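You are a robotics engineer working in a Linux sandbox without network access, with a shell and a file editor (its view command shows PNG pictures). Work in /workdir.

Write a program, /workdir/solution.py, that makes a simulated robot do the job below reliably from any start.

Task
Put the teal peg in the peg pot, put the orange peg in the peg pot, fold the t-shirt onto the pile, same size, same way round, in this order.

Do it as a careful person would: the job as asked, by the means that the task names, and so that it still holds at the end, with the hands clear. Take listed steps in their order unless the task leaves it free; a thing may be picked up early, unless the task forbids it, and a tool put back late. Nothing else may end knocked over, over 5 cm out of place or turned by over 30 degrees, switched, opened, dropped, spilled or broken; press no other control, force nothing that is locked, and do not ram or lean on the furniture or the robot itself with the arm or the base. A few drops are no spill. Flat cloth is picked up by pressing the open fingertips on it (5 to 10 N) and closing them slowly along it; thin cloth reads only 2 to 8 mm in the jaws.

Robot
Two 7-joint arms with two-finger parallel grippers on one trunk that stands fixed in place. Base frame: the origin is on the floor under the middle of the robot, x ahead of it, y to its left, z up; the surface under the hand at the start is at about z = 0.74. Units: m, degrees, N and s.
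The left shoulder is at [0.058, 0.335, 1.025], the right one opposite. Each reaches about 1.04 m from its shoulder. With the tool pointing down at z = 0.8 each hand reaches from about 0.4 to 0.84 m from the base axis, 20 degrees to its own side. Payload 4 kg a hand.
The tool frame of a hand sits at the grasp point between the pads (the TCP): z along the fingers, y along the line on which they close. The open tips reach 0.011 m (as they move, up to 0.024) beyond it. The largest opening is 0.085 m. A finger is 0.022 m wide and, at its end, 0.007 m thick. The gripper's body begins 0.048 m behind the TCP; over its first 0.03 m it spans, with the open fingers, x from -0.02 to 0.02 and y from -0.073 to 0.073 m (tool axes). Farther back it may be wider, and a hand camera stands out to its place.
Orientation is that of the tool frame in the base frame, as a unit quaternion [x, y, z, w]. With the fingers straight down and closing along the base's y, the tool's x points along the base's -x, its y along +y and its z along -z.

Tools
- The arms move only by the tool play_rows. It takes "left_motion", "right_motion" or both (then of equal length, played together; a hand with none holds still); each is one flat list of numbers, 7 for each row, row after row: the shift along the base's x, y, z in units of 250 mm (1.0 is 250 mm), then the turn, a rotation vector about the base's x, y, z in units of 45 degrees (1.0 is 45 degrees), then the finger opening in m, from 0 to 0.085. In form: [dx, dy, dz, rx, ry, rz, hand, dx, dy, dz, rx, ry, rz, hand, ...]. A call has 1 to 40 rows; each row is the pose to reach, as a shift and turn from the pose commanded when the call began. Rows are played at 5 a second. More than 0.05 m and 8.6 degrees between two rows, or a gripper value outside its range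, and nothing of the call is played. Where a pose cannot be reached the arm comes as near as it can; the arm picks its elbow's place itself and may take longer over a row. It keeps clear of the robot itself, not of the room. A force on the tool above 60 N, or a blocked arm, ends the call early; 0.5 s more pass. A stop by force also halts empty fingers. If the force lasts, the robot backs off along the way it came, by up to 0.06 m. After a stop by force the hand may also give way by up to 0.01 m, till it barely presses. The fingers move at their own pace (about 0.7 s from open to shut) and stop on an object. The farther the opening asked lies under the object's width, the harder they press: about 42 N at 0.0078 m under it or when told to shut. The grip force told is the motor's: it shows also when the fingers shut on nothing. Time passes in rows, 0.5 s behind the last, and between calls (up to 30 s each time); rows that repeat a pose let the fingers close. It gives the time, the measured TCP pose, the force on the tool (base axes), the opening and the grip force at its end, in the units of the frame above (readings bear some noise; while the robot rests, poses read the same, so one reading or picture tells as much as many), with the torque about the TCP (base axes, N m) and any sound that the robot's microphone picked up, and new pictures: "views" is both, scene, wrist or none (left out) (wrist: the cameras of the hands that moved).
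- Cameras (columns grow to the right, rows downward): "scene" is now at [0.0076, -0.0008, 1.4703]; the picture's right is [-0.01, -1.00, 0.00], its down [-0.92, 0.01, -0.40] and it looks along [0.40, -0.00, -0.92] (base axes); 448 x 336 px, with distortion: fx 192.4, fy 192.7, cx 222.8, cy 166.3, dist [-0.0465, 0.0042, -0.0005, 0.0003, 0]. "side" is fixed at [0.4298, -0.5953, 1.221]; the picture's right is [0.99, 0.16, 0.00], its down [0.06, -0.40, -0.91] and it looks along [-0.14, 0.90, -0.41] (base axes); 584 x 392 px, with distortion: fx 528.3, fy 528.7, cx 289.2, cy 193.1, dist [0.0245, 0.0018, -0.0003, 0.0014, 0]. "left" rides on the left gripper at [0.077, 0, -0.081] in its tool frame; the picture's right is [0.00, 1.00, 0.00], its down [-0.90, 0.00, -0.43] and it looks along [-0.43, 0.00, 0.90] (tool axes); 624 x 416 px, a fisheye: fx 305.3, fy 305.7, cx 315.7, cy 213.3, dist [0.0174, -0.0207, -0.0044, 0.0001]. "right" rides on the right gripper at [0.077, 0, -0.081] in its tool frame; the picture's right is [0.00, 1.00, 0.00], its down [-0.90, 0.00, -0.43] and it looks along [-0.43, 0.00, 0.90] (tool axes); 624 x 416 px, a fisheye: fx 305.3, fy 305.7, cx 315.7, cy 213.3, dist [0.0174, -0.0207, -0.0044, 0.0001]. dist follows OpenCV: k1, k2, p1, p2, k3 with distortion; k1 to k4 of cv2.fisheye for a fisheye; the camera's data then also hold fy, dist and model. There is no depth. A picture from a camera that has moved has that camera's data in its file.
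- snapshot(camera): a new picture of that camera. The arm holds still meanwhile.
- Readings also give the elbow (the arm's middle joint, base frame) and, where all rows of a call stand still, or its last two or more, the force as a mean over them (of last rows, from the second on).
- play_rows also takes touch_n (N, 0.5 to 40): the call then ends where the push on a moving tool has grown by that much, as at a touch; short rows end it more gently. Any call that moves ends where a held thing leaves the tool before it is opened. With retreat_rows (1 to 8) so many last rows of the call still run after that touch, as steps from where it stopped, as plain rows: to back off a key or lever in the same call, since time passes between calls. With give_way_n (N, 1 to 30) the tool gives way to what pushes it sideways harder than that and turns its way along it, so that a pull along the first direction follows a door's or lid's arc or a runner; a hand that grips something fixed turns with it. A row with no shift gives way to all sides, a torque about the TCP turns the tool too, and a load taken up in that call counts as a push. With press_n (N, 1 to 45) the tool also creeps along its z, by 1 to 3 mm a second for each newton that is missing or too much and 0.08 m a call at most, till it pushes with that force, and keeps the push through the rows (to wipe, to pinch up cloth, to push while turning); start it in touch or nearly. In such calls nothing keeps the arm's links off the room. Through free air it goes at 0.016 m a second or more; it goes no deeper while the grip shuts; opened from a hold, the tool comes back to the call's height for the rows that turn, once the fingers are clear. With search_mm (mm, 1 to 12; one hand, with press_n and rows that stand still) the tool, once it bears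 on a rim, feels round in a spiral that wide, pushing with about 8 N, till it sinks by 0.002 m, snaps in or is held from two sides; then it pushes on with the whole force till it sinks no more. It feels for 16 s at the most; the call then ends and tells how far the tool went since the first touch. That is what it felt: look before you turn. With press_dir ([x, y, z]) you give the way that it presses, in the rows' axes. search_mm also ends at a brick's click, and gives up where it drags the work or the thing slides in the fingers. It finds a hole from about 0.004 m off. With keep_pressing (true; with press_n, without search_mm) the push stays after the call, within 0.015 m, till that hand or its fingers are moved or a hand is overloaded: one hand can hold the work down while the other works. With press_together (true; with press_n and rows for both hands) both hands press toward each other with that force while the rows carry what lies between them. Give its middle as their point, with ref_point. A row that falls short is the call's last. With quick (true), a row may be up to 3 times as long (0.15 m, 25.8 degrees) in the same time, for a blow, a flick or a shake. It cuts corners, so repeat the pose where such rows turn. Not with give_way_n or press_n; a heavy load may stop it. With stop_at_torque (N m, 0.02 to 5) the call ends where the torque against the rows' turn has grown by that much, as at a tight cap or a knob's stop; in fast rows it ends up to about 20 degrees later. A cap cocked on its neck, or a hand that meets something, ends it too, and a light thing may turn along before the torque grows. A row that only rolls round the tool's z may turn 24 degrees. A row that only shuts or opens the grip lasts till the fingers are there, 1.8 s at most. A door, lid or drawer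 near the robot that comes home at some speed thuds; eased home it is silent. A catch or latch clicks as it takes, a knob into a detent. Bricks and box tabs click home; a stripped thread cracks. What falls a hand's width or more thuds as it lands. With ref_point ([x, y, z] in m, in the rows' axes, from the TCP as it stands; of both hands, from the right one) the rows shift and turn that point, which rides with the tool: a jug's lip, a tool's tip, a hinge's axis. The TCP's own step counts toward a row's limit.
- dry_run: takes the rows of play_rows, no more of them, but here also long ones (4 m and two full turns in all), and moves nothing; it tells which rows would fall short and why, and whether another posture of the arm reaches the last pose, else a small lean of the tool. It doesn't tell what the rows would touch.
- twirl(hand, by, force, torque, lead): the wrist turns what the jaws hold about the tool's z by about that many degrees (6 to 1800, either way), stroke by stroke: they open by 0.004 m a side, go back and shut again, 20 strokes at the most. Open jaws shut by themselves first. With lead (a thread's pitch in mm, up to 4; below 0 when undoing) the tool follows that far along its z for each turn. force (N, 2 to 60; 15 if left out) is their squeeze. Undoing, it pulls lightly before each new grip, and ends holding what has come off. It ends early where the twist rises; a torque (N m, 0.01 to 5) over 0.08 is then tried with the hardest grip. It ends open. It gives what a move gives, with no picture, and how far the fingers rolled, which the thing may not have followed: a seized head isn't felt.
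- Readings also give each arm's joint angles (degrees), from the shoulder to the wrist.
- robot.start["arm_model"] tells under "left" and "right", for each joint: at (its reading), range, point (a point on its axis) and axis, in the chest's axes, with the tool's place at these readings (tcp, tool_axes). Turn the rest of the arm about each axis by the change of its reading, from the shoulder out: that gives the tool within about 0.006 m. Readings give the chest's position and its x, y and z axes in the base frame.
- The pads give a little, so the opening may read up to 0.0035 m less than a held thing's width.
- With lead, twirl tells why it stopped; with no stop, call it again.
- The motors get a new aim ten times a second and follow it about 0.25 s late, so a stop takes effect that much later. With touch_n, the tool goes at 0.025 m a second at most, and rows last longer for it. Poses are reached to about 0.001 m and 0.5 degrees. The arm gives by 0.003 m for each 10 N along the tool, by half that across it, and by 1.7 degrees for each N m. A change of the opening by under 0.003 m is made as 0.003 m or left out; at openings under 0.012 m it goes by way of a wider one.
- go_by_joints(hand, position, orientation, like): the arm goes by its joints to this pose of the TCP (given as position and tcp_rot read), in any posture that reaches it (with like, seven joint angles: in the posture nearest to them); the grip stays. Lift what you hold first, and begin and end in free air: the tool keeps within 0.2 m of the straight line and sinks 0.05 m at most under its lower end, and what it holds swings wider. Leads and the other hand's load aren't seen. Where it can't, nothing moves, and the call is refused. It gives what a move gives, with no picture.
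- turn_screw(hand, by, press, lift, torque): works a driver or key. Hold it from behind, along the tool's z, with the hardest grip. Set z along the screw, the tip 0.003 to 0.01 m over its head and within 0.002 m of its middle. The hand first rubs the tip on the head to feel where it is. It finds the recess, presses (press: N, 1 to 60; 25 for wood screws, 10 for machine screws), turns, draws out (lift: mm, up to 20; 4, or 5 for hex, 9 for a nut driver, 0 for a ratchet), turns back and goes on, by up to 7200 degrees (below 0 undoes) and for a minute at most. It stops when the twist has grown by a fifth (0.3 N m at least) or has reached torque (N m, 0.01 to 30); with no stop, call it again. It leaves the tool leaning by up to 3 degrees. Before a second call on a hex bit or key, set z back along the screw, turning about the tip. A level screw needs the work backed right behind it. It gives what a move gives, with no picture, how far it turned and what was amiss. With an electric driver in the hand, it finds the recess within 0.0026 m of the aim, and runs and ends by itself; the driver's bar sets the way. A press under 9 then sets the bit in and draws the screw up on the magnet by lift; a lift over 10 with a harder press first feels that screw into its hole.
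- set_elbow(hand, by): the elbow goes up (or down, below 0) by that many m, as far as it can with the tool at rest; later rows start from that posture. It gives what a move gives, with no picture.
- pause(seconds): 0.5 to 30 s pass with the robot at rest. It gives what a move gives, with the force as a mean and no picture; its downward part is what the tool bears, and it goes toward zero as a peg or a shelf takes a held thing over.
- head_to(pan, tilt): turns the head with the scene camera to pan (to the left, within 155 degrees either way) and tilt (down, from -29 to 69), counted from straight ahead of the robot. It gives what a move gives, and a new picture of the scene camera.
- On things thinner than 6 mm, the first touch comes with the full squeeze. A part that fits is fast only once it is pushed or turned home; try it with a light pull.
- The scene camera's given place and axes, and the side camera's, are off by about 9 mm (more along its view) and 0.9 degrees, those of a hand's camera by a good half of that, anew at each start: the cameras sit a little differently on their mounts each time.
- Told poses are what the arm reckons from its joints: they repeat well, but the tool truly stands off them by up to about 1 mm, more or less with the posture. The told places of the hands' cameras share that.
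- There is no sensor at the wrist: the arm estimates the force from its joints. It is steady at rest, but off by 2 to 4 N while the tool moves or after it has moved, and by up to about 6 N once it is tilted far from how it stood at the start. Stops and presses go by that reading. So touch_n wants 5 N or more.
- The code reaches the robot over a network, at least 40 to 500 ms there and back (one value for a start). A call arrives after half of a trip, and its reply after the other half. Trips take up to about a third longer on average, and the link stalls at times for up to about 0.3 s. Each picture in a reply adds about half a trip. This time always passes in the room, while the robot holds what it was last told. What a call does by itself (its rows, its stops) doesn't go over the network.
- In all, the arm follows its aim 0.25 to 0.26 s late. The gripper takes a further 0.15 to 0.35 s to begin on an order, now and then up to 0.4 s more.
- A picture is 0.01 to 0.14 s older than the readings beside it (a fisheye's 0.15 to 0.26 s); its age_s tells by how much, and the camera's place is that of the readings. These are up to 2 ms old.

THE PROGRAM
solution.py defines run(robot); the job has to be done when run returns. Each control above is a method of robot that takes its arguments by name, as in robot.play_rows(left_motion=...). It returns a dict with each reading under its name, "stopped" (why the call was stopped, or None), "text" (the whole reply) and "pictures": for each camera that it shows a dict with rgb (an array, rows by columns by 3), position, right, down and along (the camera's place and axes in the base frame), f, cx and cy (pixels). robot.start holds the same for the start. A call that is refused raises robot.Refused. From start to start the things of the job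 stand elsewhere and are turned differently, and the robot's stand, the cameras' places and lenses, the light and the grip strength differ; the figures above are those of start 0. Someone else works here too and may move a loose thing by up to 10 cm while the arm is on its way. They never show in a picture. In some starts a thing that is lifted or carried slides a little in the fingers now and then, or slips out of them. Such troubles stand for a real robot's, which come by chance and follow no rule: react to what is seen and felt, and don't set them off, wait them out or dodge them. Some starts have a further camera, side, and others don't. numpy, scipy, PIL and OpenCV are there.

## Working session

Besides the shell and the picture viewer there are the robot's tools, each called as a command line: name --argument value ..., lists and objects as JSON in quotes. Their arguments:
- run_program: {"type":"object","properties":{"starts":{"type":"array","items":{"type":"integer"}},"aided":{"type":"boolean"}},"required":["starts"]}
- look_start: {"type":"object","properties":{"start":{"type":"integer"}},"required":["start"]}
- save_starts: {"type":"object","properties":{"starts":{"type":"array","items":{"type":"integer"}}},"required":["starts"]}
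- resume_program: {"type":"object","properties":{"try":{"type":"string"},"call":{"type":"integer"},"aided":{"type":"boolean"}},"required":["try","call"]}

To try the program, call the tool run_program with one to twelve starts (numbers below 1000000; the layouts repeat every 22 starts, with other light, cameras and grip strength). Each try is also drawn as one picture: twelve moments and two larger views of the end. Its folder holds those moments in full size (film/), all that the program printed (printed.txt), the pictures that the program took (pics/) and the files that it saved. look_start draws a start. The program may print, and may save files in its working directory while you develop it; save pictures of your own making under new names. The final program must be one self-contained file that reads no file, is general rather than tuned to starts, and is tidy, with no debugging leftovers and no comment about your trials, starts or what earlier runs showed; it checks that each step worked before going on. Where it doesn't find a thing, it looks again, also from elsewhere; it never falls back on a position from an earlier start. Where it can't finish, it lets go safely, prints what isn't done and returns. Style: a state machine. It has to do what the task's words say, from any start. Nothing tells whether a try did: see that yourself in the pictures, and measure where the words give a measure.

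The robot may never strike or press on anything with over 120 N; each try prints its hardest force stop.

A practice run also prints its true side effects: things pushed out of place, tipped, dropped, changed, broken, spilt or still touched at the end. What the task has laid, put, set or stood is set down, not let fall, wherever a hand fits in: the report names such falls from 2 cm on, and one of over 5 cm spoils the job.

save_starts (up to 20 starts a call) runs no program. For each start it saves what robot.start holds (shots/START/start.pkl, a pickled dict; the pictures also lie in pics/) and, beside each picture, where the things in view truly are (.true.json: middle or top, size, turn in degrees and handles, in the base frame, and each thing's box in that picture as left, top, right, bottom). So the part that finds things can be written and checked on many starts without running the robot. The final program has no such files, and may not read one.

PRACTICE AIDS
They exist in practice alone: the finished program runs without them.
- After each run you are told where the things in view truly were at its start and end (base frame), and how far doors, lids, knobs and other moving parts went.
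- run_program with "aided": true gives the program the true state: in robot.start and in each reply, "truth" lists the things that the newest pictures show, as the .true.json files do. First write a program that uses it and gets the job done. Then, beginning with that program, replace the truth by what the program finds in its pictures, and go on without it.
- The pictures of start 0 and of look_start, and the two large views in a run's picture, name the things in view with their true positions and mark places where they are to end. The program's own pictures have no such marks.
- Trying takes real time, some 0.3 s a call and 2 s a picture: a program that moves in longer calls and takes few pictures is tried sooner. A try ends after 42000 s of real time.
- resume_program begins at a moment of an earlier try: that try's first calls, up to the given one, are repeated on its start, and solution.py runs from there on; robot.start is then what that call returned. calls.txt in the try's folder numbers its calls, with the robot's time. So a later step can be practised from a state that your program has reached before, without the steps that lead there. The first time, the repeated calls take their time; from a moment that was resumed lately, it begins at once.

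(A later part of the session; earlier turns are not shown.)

```bash
cd /workdir; cat src/50_handling.py
```

```text
# ---------------------------------------------------------------- handling

PEG_OPENING, PEG_TIPS = 0.036, TABLE + 0.008
PINCH_OPENING, PINCH_FORCE = 0.03, 8.0
SCOOP_OPENING, SCOOP_BITE, SCOOP_LEAN = 0.05, 0.04, 10
ANY_CLOTH, TWO_LAYERS, ALL_LAYERS = 0.0003, 0.0012, 0.005
HANDS_APART = 0.13


@dataclass(frozen=True, eq=False)
class Grip:
    """An open pose on cloth, and the way from there into the cloth.

    A scooping hand goes that way while it shuts, so that its inner finger stays in place.
    """
    pose: Pose
    inward: np.ndarray
    scoops: bool = False

    @property
    def taken(self):
        """The point of the cloth that will hang from the shut jaws."""
        return self.pose.tips[:2] + self.inward * self.pose.grip / 2

    def shut(self, pose):
        """Where the hand ends that begins to shut at this pose."""
        if not self.scoops:
            return pose.but(grip=0.0)
        sink = abs(pose.rot.apply([0, pose.grip / 2, 0])[2]) - 0.001
        point = pose.tips + at(self.inward * pose.grip / 2, -sink)
        return Pose.bringing(TIPS, point, pose.yaw, pose.lean + self.inward * 12, 0.0)

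    def deeper(self):
        return replace(self, pose=self.pose.but(grip=self.pose.grip + 0.005).moved(at(self.inward * 0.005, 0)))


class Handling:
    """What the hands do to pegs and cloth."""

    def __init__(self, arms, scene):
        self.arms, self.scene = arms, scene

    def holds_peg(self, hand):
        return self.arms.is_shut(hand) and 0.008 < self.arms.width(hand) < 0.028

    def take_peg(self, hand, peg):
        """Grips a peg across, where the fingers have most room beside the pot, and lifts it.

        Gives the peg's middle in the tool frame, or None if the hand is empty.
        """
        arms = self.arms
        finger = PEG_OPENING / 2 + 2 * FINGER_THICKNESS
        ahead, left = np.meshgrid([-FINGER_WIDTH / 2, 0, FINGER_WIDTH / 2], [-finger, finger])

        def merit(shift):
            return min(self.scene.pot.distance(peg.frame.point(ahead + shift, left)).min(), 0.008) - 0.1 * abs(shift)

        point = at(peg.frame.point(max(np.linspace(-0.02, 0.02, 21), key=merit), 0), PEG_TIPS)
        outward = arms.easy_yaw(hand, point) + 25 * SIDE[hand]
        grip = arms.standing(hand, point, arms.yaw_closing(hand, point, peg.frame.angle + 90, outward), PEG_OPENING)
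        if arms.move(arms.raised(0.1, {hand: grip}), arms.raised(0.03, {hand: grip})):
            if arms.move({hand: grip}, step=0.01, touch_n=12) or arms.pose[hand].pos[2] < grip.pos[2] + 0.003:
                arms.move({hand: grip.but(grip=0.0)})
        if not self.holds_peg(hand):
            self.let_go({hand: PEG_OPENING})
            return None
        middle = grip.rot.inv().apply(at(peg.centre, PEG_MIDDLE) - grip.pos)
        arms.move(arms.raised(0.1, {hand: arms.pose[hand]}))
        return middle if self.holds_peg(hand) else None

    def set_peg(self, hand, middle, taken):
        """Sets the held peg, whose middle is given in the tool frame, down in the freer half of the pot."""
        arms, pot = self.arms, self.scene.pot
        place = max((pot.frame.point(ahead, 0) for ahead in (0.02, -0.02)),
                    key=lambda place: min([np.linalg.norm(place - other) for other in taken], default=0))
        yaw = arms.yaw_closing(hand, place, pot.frame.angle, arms.easy_yaw(hand, place))
        floor = arms.reaching(hand, at(place, POT_FLOOR + 0.008), yaw, 0.0, arms.pose[hand].lean, middle)
        if not (arms.move(arms.raised(0.09, {hand: floor}), arms.raised(0.05, {hand: floor})) and self.holds_peg(hand)):
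            return False
        arms.move({hand: floor.moved(UP * -0.008)}, step=0.01, touch_n=8)
        if arms.pose[hand].pos[2] > floor.pos[2] + 0.025:
            arms.move(arms.raised(0.09, {hand: floor}))
            return False
        self.let_go({hand: arms.width(hand) + 0.009})
        return True

    def let_go(self, openings):
        opened = {hand: self.arms.pose[hand].but(grip=opening) for hand, opening in openings.items()}
        self.arms.move(opened)
        self.arms.move(self.arms.raised(0.1, opened))

    def put_down(self):
        """Lowers whatever the hands still hold till it lies, and lets go of it."""
        arms = self.arms
        shut = {hand: pose for hand, pose in arms.pose.items() if arms.is_shut(hand)}
        if shut:
            arms.move({hand: pose.moved(UP * min(self.scene.level(pose.tips[:2]) + 0.01 - pose.tips[2], 0))
                       for hand, pose in shut.items()}, touch_n=10)
            self.let_go({hand: PEG_OPENING for hand in shut})

    def holds_cloth(self, hand, least=ANY_CLOTH):
        return self.arms.is_shut(hand) and self.arms.width(hand) > least

    def at_edge(self, hand, edge, bite, like=None, lean=UPRIGHT, opening=PINCH_OPENING):
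        """The grip that closes across an edge; `edge` is a frame on it that looks into the cloth."""
        point = edge.point(bite - opening / 2, 0)
        yaw = self.arms.yaw_closing(hand, point, edge.angle, like)
        pose = self.arms.standing(hand, at(point, self.scene.level(edge.origin) - 0.001), yaw, opening, lean)
        return Grip(pose, edge.ahead)

    def around_edge(self, hand, edge, level):
        """The grip that takes all layers of a thick edge; it leans so that its outer finger is the lower."""
        point = edge.point(SCOOP_BITE - SCOOP_OPENING / 2, 0)
        yaw = self.arms.yaw_closing(hand, point, edge.angle)
        corners = [[x * FINGER_WIDTH / 2, y * (SCOOP_OPENING / 2 + FINGER_THICKNESS), tip_reach(SCOOP_OPENING)]
                   for x in (-1, 1) for y in (-1, 1)]
        for sideways in sorted(range(-50, 51, 2), key=abs):
            pose = Pose(at(point, level), yaw, edge.ahead * SCOOP_LEAN + edge.left * sideways, SCOOP_OPENING)
            tips = pose.rot.apply(corners)
            grip = Grip(pose.moved(at(-tips.mean(axis=0), -tips[:, 2].min() - 0.001)), edge.ahead, scoops=True)
            if self.arms.reaches(hand, grip.pose) and self.arms.reaches(hand, grip.shut(grip.pose)):
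                return grip
        raise Stuck(f"the {hand} hand can't reach {np.round(point, 2)}")

    def has_room(self, grips):
        """Whether the hands stay clear of each other, and their fingers of the pot."""
        poses = [grip.pose for grip in grips.values()]
        bodies = [pose.tips - np.outer([0.08, 0.2, 0.33], pose.fingers) for pose in poses]
        if len(bodies) > 1 and np.linalg.norm(bodies[0][:, None] - bodies[1], axis=-1).min() < HANDS_APART:
            return False
        fingers = [pose.tips + pose.rot.apply([x * FINGER_WIDTH / 2, y * (pose.grip / 2 + 0.02), -z * 0.045])
                   for pose in poses for x in (-1, 1) for y in (-1, 0, 1) for z in (0, 1)]
        return self.scene.pot.distance(np.array(fingers)[:, :2]).min() > 0.002

    def pinch(self, grips, approach=0.11, least=TWO_LAYERS):
        """Presses the open fingertips on the cloth and shuts them; a hand that gets too little tries farther in.

        Gives the grips as they were made.
        """
        arms, grips = self.arms, dict(grips)
        poses = {hand: grip.pose for hand, grip in grips.items()}
        if not (self.has_room(grips) and arms.move(arms.raised(approach, poses), arms.raised(0.03, poses))):
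            raise Slipped
        idle = {hand: arms.push(hand) for hand in poses}
        for _ in range(3):
            arms.move(arms.raised(0.006, poses), poses)
            pressing = {hand: pose.moved(UP * 0.0003 * max(arms.push(hand) - idle[hand] - PINCH_FORCE, -6))
                        for hand, pose in poses.items()}
            shut = {hand: grips[hand].shut(pose) for hand, pose in pressing.items()}
            settling = [shut, shut] if any(grip.scoops for grip in grips.values()) else []
            arms.move(pressing, shut, *settling, step=0.005)
            empty = [hand for hand in poses if not self.holds_cloth(hand, least)]
            if not empty:
                return grips
            grips.update({hand: grips[hand].deeper() for hand in empty})
            poses = {hand: grips[hand].pose for hand in empty}
            arms.move({hand: arms.pose[hand].moved(UP * 0.008) for hand in empty}, arms.raised(0.015, poses))
        self.let_go({hand: PINCH_OPENING for hand in grips})
        raise Slipped

    def carry(self, *stations, step=0.045):
        """Takes pinched cloth through stations, and checks that it is still held at the last."""
        if not (self.arms.move(*stations, step=step) and all(self.holds_cloth(hand) for hand in stations[-1])):
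            raise Slipped

    def swing(self, ends, height):
        """Folds: takes pinched edges over in flat arcs, which leave the cloth slack, to these poses."""
        def on_arc(hand, phase):
            start, end = self.arms.pose[hand], ends[hand]
            pose = start.toward(end, (1 - math.cos(phase)) / 2)
            rise = height * np.linalg.norm(end.tips - start.tips) / 2 * math.sin(phase)
            return self.arms.reaching(hand, pose.tips + UP * rise, pose.yaw, 0.0, pose.lean)

        phases = np.linspace(0, math.pi, 7)[1:-1]
        self.carry(*[{hand: on_arc(hand, phase) for hand in ends} for phase in phases], ends, step=0.04)

    def release(self, sweeps):
        """Opens, and sweeps the edges that stood up in the jaws flat by these level shifts."""
        opened, swept = {}, {}
        for hand, sweep in sweeps.items():
            pose = self.arms.pose[hand].but(grip=PINCH_OPENING)
            opened[hand] = pose = pose.moved(UP * abs(pose.rot.apply([0, pose.grip / 2, 0])[2]))
            swept[hand] = self.arms.reaching(hand, pose.tips + sweep, pose.yaw, pose.grip, pose.lean)
        self.arms.move(opened, swept, self.arms.raised(0.05, swept))
```

```bash
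cd /workdir; cat src/55_folding.py src/57_stacking.py
```

```text
# ---------------------------------------------------------------- folding

SHIRT_LENGTH, CUFF_SPAN = 0.435, 0.445
# How much cloth the round edge of a fold takes up.
SIDE_ROUNDING, END_ROUNDING = 0.005, 0.015
# How far the sides of the folded shirt fan out once it is folded across.
FANNING = 0.006
# Jaws that read less than THIN hold only the very edge, and have that much farther to go.
THIN, THIN_ALLOWANCE = 0.0026, 0.008
# The room that the cloth and the hands need about a lane, as discs (ahead, to either side, radius).
ROOM_FACE_UP = [(0.03, 0.15, 0.05), (0.1, 0.16, 0.0), (0.17, 0.21, 0.03), (0.23, 0.21, 0.01), (0.28, 0.2, 0.0)]
ROOM_FACE_DOWN = [(0.0, 0.07, 0.0), (0.05, 0.15, 0.0), (0.12, 0.21, 0.04), (0.2, 0.17, 0.0), (0.27, 0.16, 0.0),
                  (0.34, 0.16, 0.0), (0.42, 0.16, 0.04)]


class Folding:
    """The two-handed moves that make a heap into a folded t-shirt.

    A lane is a frame on the table that looks away from the robot; the shirt is laid along it.
    """

    def __init__(self, handling):
        self.handling, self.arms, self.scene = handling, handling.arms, handling.scene

    def along(self, lane, grips, *way, turn=0):
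        """Stations over a lane, at points (ahead, to either side, height); the jaws close at `turn` to it."""
        def pose(hand, ahead, aside, height):
            yaw = grips[hand].pose.yaw
            point = at(lane.point(ahead, SIDE[hand] * aside), TABLE + height)
            return self.arms.reaching(hand, point, yaw + wrap(lane.angle + turn + 90 - yaw, 180), 0.0)

        return [{hand: pose(hand, *point) for hand in HANDS} for point in way]

    def lay_by_cuffs(self, heap, lane):
        """Lifts the heap by the cuffs, which stick out of it, and lays it with its hem toward the robot."""
        arms, handling, table = self.arms, self.handling, self.scene.table.frame
        cuffs = farthest_corners(heap, table.left)

        def grip(hand, twist):
            point = cuffs[hand].point(0.012, 0)
            yaw = arms.yaw_closing(hand, point, cuffs[hand].angle + 90 + twist, table.angle + 200 + 90 * SIDE[hand])
            return Grip(arms.standing(hand, at(point, self.scene.level(point) + 0.0005), yaw, 0.04), cuffs[hand].ahead)

        for twists in sorted(product(range(-60, 61, 20), repeat=2), key=np.linalg.norm):
            grips = {hand: grip(hand, twist) for hand, twist in zip(HANDS, twists)}
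            if handling.has_room(grips):
                break
        half = CUFF_SPAN / 2 - 0.011
        hanging = self.along(lane, grips, (0.05, 0.17, 0.336), (-0.02, half, 0.346))
        laying = self.along(lane, grips, (0.27, half, 0.11), (0.26, half - 0.02, 0.012))
        handling.pinch(grips, approach=0.2)
        handling.carry(*hanging)
        handling.carry(*laying, step=0.04)
        handling.let_go(both(lambda hand: PINCH_OPENING))

    def near_corners(self, shirt):
        """The grips on the corners of a hem that lies toward the robot; the jaws close across the hem."""
        left, right = (shirt.frame.point(*shirt.extreme([-1.5, SIDE[hand]], ahead=(0, 0.08))) for hand in HANDS)
        shirt = Spread(shirt.outline, Frame((left + right) / 2, heading(left - right) - 90))

        def grip(hand):
            side = SIDE[hand]
            end = shirt.end(-1, side * (np.linalg.norm(left - right) / 2 - 0.015))
            edge = Frame(shirt.frame.point(end, side * (shirt.side(side, end + 0.025) - 0.009)), shirt.frame.angle)
            return self.handling.at_edge(hand, edge, 0.034, shirt.frame.angle + 90)

        return both(grip)

    def far_corner(self, shirt, hand):
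        """The grip on that hand's corner of a hem that lies away from the robot; the jaws close across the side."""
        edge = shirt.flank(SIDE[hand], shirt.extreme([1, SIDE[hand]])[0] - 0.025, 90)
        return self.handling.at_edge(hand, edge, 0.026, lean=20 * shirt.frame.ahead)

    def lay_by_hem(self, shirt, lane, hem_is_near):
        """Hangs the shirt from the corners of its hem and draws it out, face down and collar toward the robot."""
        arms, handling = self.arms, self.handling
        grips = handling.pinch(self.near_corners(shirt) if hem_is_near else both(partial(self.far_corner, shirt)))
        half = np.linalg.norm(grips["left"].taken - grips["right"].taken) / 2 + 0.004
        end, turn = SHIRT_LENGTH - 0.022, 0 if hem_is_near else 90
        lift = at(shirt.frame.ahead * (0.04 if hem_is_near else -0.1), 0.2)
        lifted = {hand: arms.reaching(hand, pose.tips + lift, pose.yaw, 0.0) for hand, pose in arms.pose.items()}
        handling.carry(lifted, *self.along(lane, grips, (0.04, half, 0.42), (-0.03, half, end + 0.025), turn=turn))
        handling.carry(*self.along(lane, grips, (end - 0.22, half, 0.23), (end - 0.03, half, 0.03),
                                   (end, half, 0.008), turn=turn))
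        handling.release(both(lambda hand: at(lane.ahead * 0.03, 0)))

    def lay_by_shoulders(self, shirt, lane):
        """Hangs the shirt from its shoulders and draws it out once more, still face down."""
        handling, half, bite = self.handling, 0.13, 0.024
        grips = handling.pinch(both(lambda hand: handling.at_edge(
            hand, shirt.shoulder(SIDE[hand], half + 0.004), bite, shirt.frame.angle + 90)))
        end = 0.035 + bite
        hang = SHIRT_LENGTH - end + 0.025
        handling.carry(*self.along(lane, grips, (0.15, half, 0.22), (0.36, half, hang), (0.5, half, hang + 0.01)))
        handling.carry(*self.along(lane, grips, (end + 0.215, half, 0.22), (end + 0.025, half, 0.03),
                                   (end, half, 0.008)))
        handling.release(both(lambda hand: at(lane.ahead * -0.02, 0.008)))

    def fold_side(self, shirt, own, line, cuff_height):
        """Folds the side of the hand `own` in, about a line that far from the middle.

        That hand takes the hem's corner, and the other one reaches across for the cuff.
        """
        arms, handling, frame = self.arms, self.handling, shirt.frame
        side, across = SIDE[own], OTHER[own]

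        def mirrored(hand, grip, stretch):
            ahead, left = frame.local(grip.taken)
            out = min(2 * (line + SIDE_ROUNDING) - side * left, side * left)
            return frame.point(ahead + stretch, side * (out - THIN_ALLOWANCE * (arms.width(hand) < THIN)))

        sleeve = shirt.extreme([-0.2, side], ahead=(0.08, 0.14))[0] - 0.015
        cuff_edge = shirt.flank(side, sleeve, 50)
        along_arm = unit(arms.bearing(across, cuff_edge.origin))
        leaning = handling.at_edge(across, cuff_edge, 0.027, lean=36 * along_arm).pose
        arms.make_way_for(across)
        cuff = handling.pinch({across: handling.at_edge(across, cuff_edge, 0.028, leaning.yaw)})[across]
        arms.move({across: arms.reaching(across, arms.pose[across].tips + UP * 0.012, leaning.yaw, 0.0, leaning.lean)})
        hem = handling.pinch({own: self.far_corner(shirt, own)}, approach=0.2)[own]
        hem_end = at(mirrored(own, hem, 0.005), TABLE + 0.01)
        cuff_end = at(mirrored(across, cuff, -0.005), TABLE + cuff_height)
        handling.swing({own: arms.reaching(own, hem_end, hem.pose.yaw, 0.0, hem.pose.lean),
                        across: arms.reaching(across, cuff_end, leaning.yaw - side * 60, 0.0, leaning.lean * 0.3)}, 0.6)
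        handling.release({own: at(-side * frame.left * 0.04, 0), across: at(-side * frame.left * 0.03, 0)})
        home = at(frame.point(sleeve, -side * 0.1), TABLE + 0.1)
        arms.move({across: arms.reaching(across, home, leaning.yaw, PINCH_OPENING, leaning.lean / 2),
                   **arms.rising([own], 0.92)})

    def fold_across(self, shirt, length):
        """Folds the collar's half over the hem's half, to that length."""
        handling, frame = self.handling, shirt.frame
        yaw = frame.angle + (270 if frame.origin @ frame.left > 0 else 90)

        def grip(hand):
            left = SIDE[hand] * 0.069
            edge = Frame(frame.point(shirt.end(-1, left), left), frame.angle)
            return handling.at_edge(hand, edge, 0.036, yaw, -SIDE[hand] * 12 * frame.left, opening=0.04)

        def folded(hand, grip):
            ahead, left = frame.local(grip.taken)
            point = at(frame.point(2 * (length + END_ROUNDING) - ahead, left), TABLE + 0.022)
            return self.arms.reaching(hand, point, grip.pose.yaw, 0.0, grip.pose.lean)

        grips = handling.pinch(both(grip))
        handling.swing({hand: folded(hand, grip) for hand, grip in grips.items()}, 0.55)
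        handling.release(both(lambda hand: at(frame.ahead * 0.05, 0)))


# ---------------------------------------------------------------- stacking

CARRY_HEIGHT, LANDING_HEIGHTS = 0.12, (0.066, 0.03, 0.01)
CARRY_LEAN, MOST_LEAN = 35, 72
# Held on a slanting line, the shirt's ends droop less and land flatter.
BEST_SKEW, MOST_SKEW = 20, 30
EDGE_SWEEP, LONGEST_PULL = 0.06, 0.13


class Transfer:
    """A way to carry the folded shirt onto the pile between both hands.

    The hands hold it on a line through its middle, which is turned from straight across
    by `skew` degrees. Where the hand `behind` can't reach far enough, the shirt is set down
    short by `shortfall` along that line, and the other hand pulls it the rest of the way.
    """

    def __init__(self, handling, shirt, skew):
        self.arms, self.shirt, self.skew = handling.arms, shirt, skew
        pile = handling.scene.pile.frame
        self.goal = Frame(pile.point(-shirt.length / 2, 0), pile.angle)
        self.behind = OTHER[self.arms.nearest(pile.origin)]
        self.grips = self.held = None
        self.shortfall = math.inf
        with suppress(Stuck):
            middle = shirt.frame.point(handling.scene.pile.length / 2, 0)
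            self.grips = both(lambda hand: handling.around_edge(hand, shirt.edge(SIDE[hand], middle, skew), TABLE))
            self.plan({hand: grip.shut(grip.pose) for hand, grip in self.grips.items()})

    def plan(self, held):
        """Finds the least shortfall for hands that hold the shirt at these poses."""
        self.held = held
        self.shortfall = next(filter(self.within_reach, np.arange(0, LONGEST_PULL + 0.03, 0.004)), self.shortfall)

    def within_reach(self, shortfall):
        with suppress(Stuck):
            leans = [np.linalg.norm(pose.lean) for station in self.landing(shortfall) for pose in station.values()]
            return max(leans) < MOST_LEAN
        return False

    def outward(self, hand, place=None):
        """The way from the shirt's middle to a hand."""
        return SIDE[hand] * unit((place or self.goal).angle + 90 + self.skew)

    def short_of_goal(self, shortfall):
        return Frame(self.goal.origin + shortfall * self.outward(self.behind), self.goal.angle)

    def holding(self, place, height):
        """The poses that have the shirt in that frame, so high over the pile's top."""
        def pose(hand):
            frame, held = self.shirt.frame, self.held[hand]
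            point = at(place.point(*frame.local(held.tips[:2])), PILE_TOP + height)
            lean = -self.outward(hand, place) * CARRY_LEAN
            return self.arms.reaching(hand, point, held.yaw + place.angle - frame.angle, 0.0, lean)

        return both(pose)

    def flight(self):
        start, end = self.shirt.frame, self.short_of_goal(self.shortfall)
        places = map(Frame, np.linspace(start.origin, end.origin, 5), np.linspace(start.angle, end.angle, 5))
        return [self.holding(place, CARRY_HEIGHT) for place in places]

    def landing(self, shortfall):
        return [self.holding(self.short_of_goal(shortfall), height) for height in LANDING_HEIGHTS]


class Stacking:
    """The moves that bring the folded shirt onto the pile."""

    def __init__(self, handling):
        self.handling, self.arms = handling, handling.arms

    def carry_over(self, shirt, most_skew):
        """Takes the shirt by both its sides and carries it, level, onto the pile."""
        handling = self.handling
        transfers = [Transfer(handling, shirt, skew) for skew in range(most_skew, -most_skew - 1, -10)]
        transfer = min(transfers, key=lambda way: way.shortfall + 0.0005 * abs(abs(way.skew) - BEST_SKEW))
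        if transfer.shortfall > LONGEST_PULL:
            raise Stuck("the hands can't both reach the pile")
        handling.pinch(transfer.grips, least=ALL_LAYERS)
        transfer.plan(dict(self.arms.pose))
        handling.carry(*transfer.flight(), step=0.035)
        handling.carry(*transfer.landing(transfer.shortfall), step=0.02)
        sweeps = both(lambda hand: at(transfer.outward(hand) * EDGE_SWEEP, 0))
        if transfer.shortfall > 0.006:
            handling.release({transfer.behind: sweeps[transfer.behind]})
            self.pull(OTHER[transfer.behind], -transfer.shortfall * transfer.outward(transfer.behind))
        else:
            handling.release(sweeps)

    def shift(self, outline, shift):
        """Moves the shirt that lies on the pile, by the edge that looks the way it has to go."""
        edge = Spread(outline, Frame(outline.centre, heading(shift) - 90)).edge(1, outline.centre)
        hand = self.arms.nearest(edge.origin)
        self.arms.make_way_for(hand)
        self.handling.pinch({hand: self.handling.around_edge(hand, edge, PILE_TOP + 0.003)}, least=ALL_LAYERS)
        self.pull(hand, shift)

    def pull(self, hand, shift):
        """Draws the shirt over the pile by the held edge, which is lifted to make up for the cloth's give."""
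        held, way = self.arms.pose[hand], unit(heading(shift))
        lift = 0.025 + 0.5 * min(np.linalg.norm(shift), 0.05)

        def station(share, height):
            point = at(held.tips[:2] + shift * share, PILE_TOP + height)
            return {hand: self.arms.reaching(hand, point, held.yaw, 0.0, -way * CARRY_LEAN)}

        self.handling.carry(station(0.2, lift), station(0.8, lift), station(1.0, 0.01), step=0.02)
        self.handling.release({hand: at(way * EDGE_SWEEP, 0)})
```

```bash
cd /workdir; cat src/60_job.py src/40_scene.py
```

```text
# ---------------------------------------------------------------- the job

TOLERANCE, MOST_OVERHANG = 0.025, 0.015


class Job:
    """The state machine. Each state returns the next one, and the last returns None."""

    ATTEMPTS = 6

    def __init__(self, robot):
        self.arms = Arms(robot)
        self.scene = Scene(robot, self.arms)
        self.handling = Handling(self.arms, self.scene)
        self.folding, self.stacking = Folding(self.handling), Stacking(self.handling)
        self.visits = Counter()
        self.potted = {}
        self.shirt = None
        self.stacked = False

    def run(self):
        state = self.survey
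        while state:
            self.visits[state] += 1
            if self.visits[state] > self.ATTEMPTS:
                raise Stuck(f"the step {state.__name__} keeps failing")
            try:
                state = state()
            except Slipped:
                state = self.recover(state)

    def recover(self, state):
        """Lets go after a miss or a slip, and sees whether that step can be done again."""
        self.handling.put_down()
        if state in (self.spread_by_cuffs, self.straighten):
            return state
        self.shirt = self.scene.spread(self.shirt.frame, self.shirt.length)
        return self.first_ready(state)

    def first_ready(self, *states):
        """The first of these states for which the shirt lies as it must; failing all, it is hung up anew."""
        shirt = self.shirt
        face_down = shirt.length > 0.33 and not self.scene.print_shows(shirt.outline)
        drawn_out = face_down and shirt.length > 0.39
        ready = {
            self.turn_over: shirt.length > 0.22 and shirt.span > 0.35 and 0.24 < shirt.width(0.15, 0.4) < 0.35,
            self.free_shoulders: face_down and shirt.width(0.7, 0.92) > 0.26,
            self.smooth_out: face_down and shirt.width(0.52, 0.92) > 0.2 and shirt.centred(0.52, 0.92).shoulders_out(),
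            self.fold_left_side: drawn_out and shirt.span > 0.26,
            self.fold_right_side: drawn_out and shirt.local[:, 1].max() < 0.125,
            self.fold_across: drawn_out and shirt.span < 0.22,
            self.stack: shirt.length < 0.3 and shirt.span < 0.25,
        }
        return next((state for state in (*states, self.free_shoulders) if ready[state]), self.spread_by_cuffs)

    def not_done(self):
        pegs = [f"the {colour} peg isn't in the pot" for colour in PEGS if colour not in self.potted]
        return pegs if self.stacked else pegs + ["the t-shirt isn't folded neatly on the pile"]

    def survey(self):
        self.scene.overview()
        self.scene.look_at_pile()
        self.scene.look_at_pot()
        return self.put_teal_peg

    def put_teal_peg(self):
        return self.put_orange_peg if self.put_peg("teal") else self.put_teal_peg

    def put_orange_peg(self):
        if not self.put_peg("orange"):
            return self.put_orange_peg
        self.scene.look_at_mat()
        return self.spread_by_cuffs

    def put_peg(self, colour):
        """Tries to put a peg into the pot, and tells whether it lies there now."""
        scene, handling = self.scene, self.handling
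        hand = self.arms.nearest(scene.pot.centre)
        middle = handling.take_peg(hand, scene.peg(colour, hand))
        if middle is None:
            return False
        for _ in range(self.ATTEMPTS):
            if not handling.holds_peg(hand) or handling.set_peg(hand, middle, self.potted.values()):
                break
            scene.look_at_pot(hand, grip=0.0)
        else:
            raise Stuck(f"the {colour} peg doesn't go into the pot")
        self.potted = scene.pegs_in_pot()
        return colour in self.potted

    def spread_by_cuffs(self):
        lane = self.scene.lane(ROOM_FACE_UP)
        self.folding.lay_by_cuffs(self.scene.heap(), lane)
        self.shirt = self.scene.spread(lane, 0.27)
        return self.first_ready(self.turn_over)

    def turn_over(self):
        return self.hang_by_hem(hem_is_near=True)

    def free_shoulders(self):
        """Hung up by the hem once more, a shoulder or the collar that lies tucked under falls free."""
        return self.hang_by_hem(hem_is_near=False)

    def hang_by_hem(self, hem_is_near):
        lane = self.scene.lane(ROOM_FACE_DOWN)
        self.folding.lay_by_hem(self.shirt, lane, hem_is_near)
        self.shirt = self.scene.spread(lane, SHIRT_LENGTH)
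        return self.first_ready(self.smooth_out)

    def smooth_out(self):
        lane = self.scene.lane(ROOM_FACE_DOWN)
        self.folding.lay_by_shoulders(self.shirt.centred(0.52, 0.92), lane)
        shirt = self.scene.spread(lane, SHIRT_LENGTH).centred(0.52, 0.92)
        self.shirt = shirt.through_neck()
        if shirt.collar() is None and self.visits[self.free_shoulders] < 3:
            return self.first_ready(self.free_shoulders)
        smooth = shirt.length > 0.405 and shirt.width(0.52, 0.92) > 0.3 and abs(shirt.neck()) < 0.025
        sleeves_out = shirt.span > CUFF_SPAN - 0.01
        if smooth and sleeves_out or self.visits[self.smooth_out] > (2 if smooth else 3):
            return self.first_ready(self.fold_left_side, self.smooth_out)
        return self.first_ready(self.smooth_out)

    def fold_left_side(self):
        self.folding.fold_side(self.shirt, "left", self.scene.pile.width / 2 - FANNING, 0.01)
        self.shirt = self.scene.spread(self.shirt.frame, self.shirt.length)
        return self.first_ready(self.fold_right_side, self.fold_left_side)

    def fold_right_side(self):
        """Makes up for half of what the left fold came out too wide or too narrow."""
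        line = self.scene.pile.width / 2 - FANNING
        surplus = np.median([self.shirt.side(1, ahead) for ahead in np.linspace(0.06, 0.4, 9)]) - line
        self.folding.fold_side(self.shirt, "right", line - np.clip(surplus / 2, -0.005, 0.012), 0.022)
        self.shirt = self.scene.spread(self.shirt.frame, self.shirt.length)
        return self.first_ready(self.fold_across, self.fold_right_side)

    def fold_across(self):
        strip, length = self.shirt.centred(0.15, 0.9), self.scene.pile.length
        self.folding.fold_across(strip, length)
        self.shirt = self.scene.spread(Frame(strip.frame.point(length, 0), strip.frame.angle), length)
        return self.first_ready(self.stack, self.fold_across)

    def stack(self):
        self.scene.look_at_pile()
        self.stacking.carry_over(self.shirt.centred(0.15, 0.8), MOST_SKEW if self.visits[self.stack] == 1 else 10)
        return self.straighten

    def straighten(self):
        """Compares the shirt with the pile, and pulls it into place if it lies off."""
        pile, outline = self.scene.pile, self.scene.on_pile()
        if outline is None or pile.distance(outline.centre) > 0:
            return self.recover(self.stack)
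        box = outline.box(pile.frame.angle)
        offset = pile.frame.local(box.centre)
        surplus = np.array([box.length - pile.length, box.width - pile.width])
        overhang, misfit = abs(offset) + surplus / 2, abs(offset) + abs(surplus) / 2
        self.stacked = max(*misfit, *abs(surplus)) <= TOLERANCE
        astray = (overhang > 0.8 * MOST_OVERHANG) | (misfit > 0.8 * TOLERANCE)
        # The open end, at the collar, gives no hold: the shirt can be pulled only back or to a side.
        astray &= [offset[0] > 0.012, abs(offset[1]) > 0.01]
        if not astray.any() or self.visits[self.straighten] > 3:
            return self.finish
        axis = (misfit * astray).argmax()
        self.stacking.shift(outline, -offset[axis] * unit(pile.frame.angle + 90 * axis))
        return self.straighten

    def finish(self):
        """Makes sure that both pegs are still in the pot, and draws the hands back."""
        self.potted = self.scene.pegs_in_pot()
        for colour in PEGS:
            if colour not in self.potted:
                self.put_peg(colour)
                return self.finish
        self.arms.rest(*HANDS)
        return None


def run(robot):
    job = Job(robot)
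    try:
        job.run()
    except (Stuck, robot.Refused) as reason:
        print("Giving up:", reason)
        with suppress(Stuck, robot.Refused):
            job.handling.put_down()
            job.arms.rest(*HANDS)
    for missing in job.not_done():
        print("Not done:", missing)


# ---------------------------------------------------------------- looking about

CAMERA = np.array([0.077, 0.0, -0.081])
CLEAR_SIGHT = np.array([-math.sin(math.radians(10)), 0.0, math.cos(math.radians(10))])


class Scene:
    """Looks for the things with the head and the hands, and keeps where they were last seen."""

    def __init__(self, robot, arms):
        self.robot, self.arms = robot, arms
        under_hands = (arms.pose["left"].pos + arms.pose["right"].pos)[:2] / 2
        table = level_grid(under_hands + 0.15 * unit(heading(under_hands)), 0.28, 45, TABLE)
        self.wood = {camera: Photo(robot.start["pictures"][camera]).commonest_tint(table)
                     for camera in ("scene", *HANDS)}
        self.offset = both(lambda hand: np.zeros(3))
        self.clarity = both(lambda hand: 0.15)
        self.table = self.pot = self.mat = self.pile = None
        self.roughly = {}
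        self.photos = []

    def photo(self, hand):
        """The hand's newest picture; its fingertips serve to correct the camera's place."""
        picture, pose = self.arms.reading["pictures"][hand], self.arms.measured(hand)
        opening = min(self.arms.width(hand), OPEN)
        if opening > 0.035 and self.clarity[hand] < 0.3:
            offset, clarity = mount_offset(picture, pose, opening)
            if clarity > self.clarity[hand]:
                self.offset[hand], self.clarity[hand] = offset, clarity
        fingertips = pose.pos + pose.rot.apply([FINGER_WIDTH / 2, 0, tip_reach(opening)])
        return Photo(picture, self.wood[hand], self.offset[hand], fingertips)

    def viewpoint(self, hand, point, distance, yaw=None, grip=OPEN):
        """The pose whose camera has point in the middle of what the fingers leave clear."""
        yaw = self.arms.easy_yaw(hand, point) if yaw is None else yaw
        return self.arms.reaching(hand, point, yaw, grip, carried=CAMERA + distance * CLEAR_SIGHT)

    def look(self, poses):
        """Rises to these poses and gives their pictures."""
        arms = self.arms
        if not arms.move(arms.rising(poses, 0.92), poses, poses, views="wrist") and not arms.reading["pictures"]:
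            arms.move({hand: arms.pose[hand] for hand in poses}, views="wrist")
        self.photos = [self.photo(hand) for hand in poses]
        return self.photos

    def head_photo(self, pan, tilt):
        return Photo(self.robot.head_to(pan=pan, tilt=tilt)["pictures"]["scene"], self.wood["scene"])

    def overview(self):
        """With the arms at rest, notes roughly where everything is."""
        self.arms.rest(*HANDS)
        self.table = self.table or find_table(Photo(self.robot.start["pictures"]["scene"], self.wood["scene"]))
        for pan in (heading(self.table.centre) if self.table else 0, 0, 40, -40):
            photo = self.head_photo(pan, 52)
            table = find_table(photo)
            if table:
                break
        else:
            raise Stuck("no table is in sight")
        self.table = table
        pile = spot(photo, "blue", PILE_SIDE, table, 0.01)
        beside = pile and pile.tightest_box()
        found = {"pile": pile, "pot": spot(photo, "red", POT_RIM, table, 0.004, beside),
                 "mat": find_mat(photo, table), "shirt": spot(photo, "yellow", TABLE + 0.02, table, 0.01),
                 "teal": spot(photo, "teal", PEG_MIDDLE, table, 0.0001, beside),
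                 "orange": spot(photo, "orange", PEG_MIDDLE, table, 0.0001, beside)}
        self.roughly.update({name: outline.centre for name, outline in found.items() if outline})

    def search(self, name, height, distance, find, hand=None, grip=OPEN):
        """Looks closely where a thing was last seen; failing that, with the head and by the other things."""
        for attempt in range(3):
            if attempt:
                self.overview()
            names = [name, "pot", "mat", "shirt"] if attempt or name not in self.roughly else [name]
            for place in [self.roughly[other] for other in dict.fromkeys(names) if other in self.roughly]:
                thing = self.close_in(hand or self.arms.nearest(place), name, at(place, height), distance, find, grip)
                if thing:
                    return thing
        raise Stuck(f"the {name} can't be found")

    def close_in(self, hand, name, point, distance, find, grip=OPEN):
        """Finds a thing about point, if need be from higher up, and measures it from straight above."""
        self.arms.make_way_for(hand)
        farther = 0.0
        for _ in range(4):
            photo, = self.look({hand: self.viewpoint(hand, point, distance + farther, grip=grip)})
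            thing = find(photo)
            if thing:
                self.roughly[name] = thing.centre
                if not farther and np.linalg.norm(thing.centre - point[:2]) < 0.3 * distance:
                    break
                point, farther = at(thing.centre, point[2]), 0.0
            elif farther:
                break
            else:
                farther = 0.14
        return thing

    def peg(self, colour, hand):
        return self.search(colour, PEG_MIDDLE, 0.24, lambda photo: find_peg(photo, colour, self.table), hand)

    def look_at_pot(self, hand=None, grip=OPEN):
        self.pot = self.search("pot", POT_RIM, 0.26, lambda photo: find_pot(photo, self.table, self.pile), hand, grip)

    def pegs_in_pot(self):
        """Where the pegs that are in the pot lie, by their colours."""
        self.look_at_pot()
        found = {colour: spot(self.photos[0], colour, POT_FLOOR + 0.008, self.pot, 0.0002) for colour in PEGS}
        return {colour: outline.centre for colour, outline in found.items() if outline}

    def look_at_mat(self):
        """The mat under the pot is no obstacle, but a step that spoils a pinch."""
        place = self.roughly.get("mat", self.pot.centre)
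        self.mat = self.close_in(self.arms.nearest(place), "mat", at(place, MAT_TOP), 0.36,
                                 lambda photo: find_mat(photo, self.table)) or self.pot

    def look_at_pile(self):
        self.pile = self.search("pile", PILE_TOP, 0.36, lambda photo: find_pile(photo, self.table))

    def heap(self):
        def find(photo):
            outline = find_shirt([photo], photo.ground([[photo.data["cx"], photo.data["cy"] * 0.6]], TABLE)[0], CLOTH)
            return outline if outline and not outline.hidden.any() else None
        return self.search("shirt", CLOTH, 0.36, find)

    def spread(self, frame, length):
        """The shirt that lies about `length` long in that frame; each hand looks at its own side of it."""
        for farther in (0.0, 0.06, 0.06):
            centre = frame.point(length / 2, 0)
            photos = self.look(both(lambda hand: self.viewpoint(
                hand, at(frame.point(length / 2, SIDE[hand] * 0.135), CLOTH), 0.36 + farther,
                frame.angle + 180 + 90 * SIDE[hand])))
            outline = find_shirt(photos, centre, CLOTH) or self.heap()
            self.roughly["shirt"] = outline.centre
            if not outline.hidden.any():
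                break
            frame = Frame(frame.origin + outline.centre - centre, frame.angle)
        return Spread(outline, frame)

    def print_shows(self, outline):
        """Whether the newest pictures show the print, which is on the shirt's front, within that outline."""
        return any(patch.area > 0.0001 and outline.holds(patch.centre)
                   for photo in self.photos for patch in photo.outlines("blue", CLOTH, trim=3))

    def on_pile(self):
        """The outline of the folded shirt, seen from above the pile."""
        hand = self.arms.nearest(self.pile.centre)
        self.arms.make_way_for(hand)
        photos = self.look({hand: self.viewpoint(hand, at(self.pile.centre, PILE_TOP), 0.38)})
        return find_shirt(photos, self.pile.centre, PILE_TOP + 0.012)

    def level(self, point):
        """The height of what cloth lies on at point."""
        for box, top in ((self.pile, PILE_TOP), (self.mat, MAT_TOP)):
            if box and box.distance(point) < 0:
                return top
        return TABLE

    def lane(self, room):
        """The frame, looking away from the robot, that best leaves room for discs (ahead, left, radius)."""
        room = np.array([(ahead, share * left, radius)
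                         for ahead, left, radius in room for share in np.linspace(-1, 1, 6)])
        ahead, left = np.meshgrid(np.arange(0.03, 0.3, 0.01) - self.table.length / 2, np.arange(-0.4, 0.4, 0.005))
        origins = self.table.frame.point(ahead.ravel(), left.ravel())
        lanes = []
        for turn in range(-15, 16, 3):
            angle = self.table.frame.angle + turn
            points = origins[:, None] + Frame(np.zeros(2), angle).point(room[:, 0], room[:, 1])
            gap = np.minimum(self.pot.distance(points), self.pile.distance(points) - PILE_BOARD) - room[:, 2]
            reach = np.max([np.linalg.norm(points - self.arms.shoulder[hand][:2], axis=-1) for hand in HANDS], axis=0)
            cost = (400 * np.maximum(0.03 - gap, 0).max(axis=1) ** 2
                    + 2.0 * np.maximum(0.02 - self.mat.distance(points), 0).max(axis=1)
                    + 10 * np.maximum(self.table.distance(points) + 0.02, 0).max(axis=1)
                    + 10 * np.maximum(NEAREST_WORK - origins[:, 0], 0)
                    + reach.max(axis=1) + 0.006 * abs(turn))
            lanes.append((cost.min(), Frame(origins[cost.argmin()], angle)))
        return min(lanes, key=lambda lane: lane[0])[1]
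```

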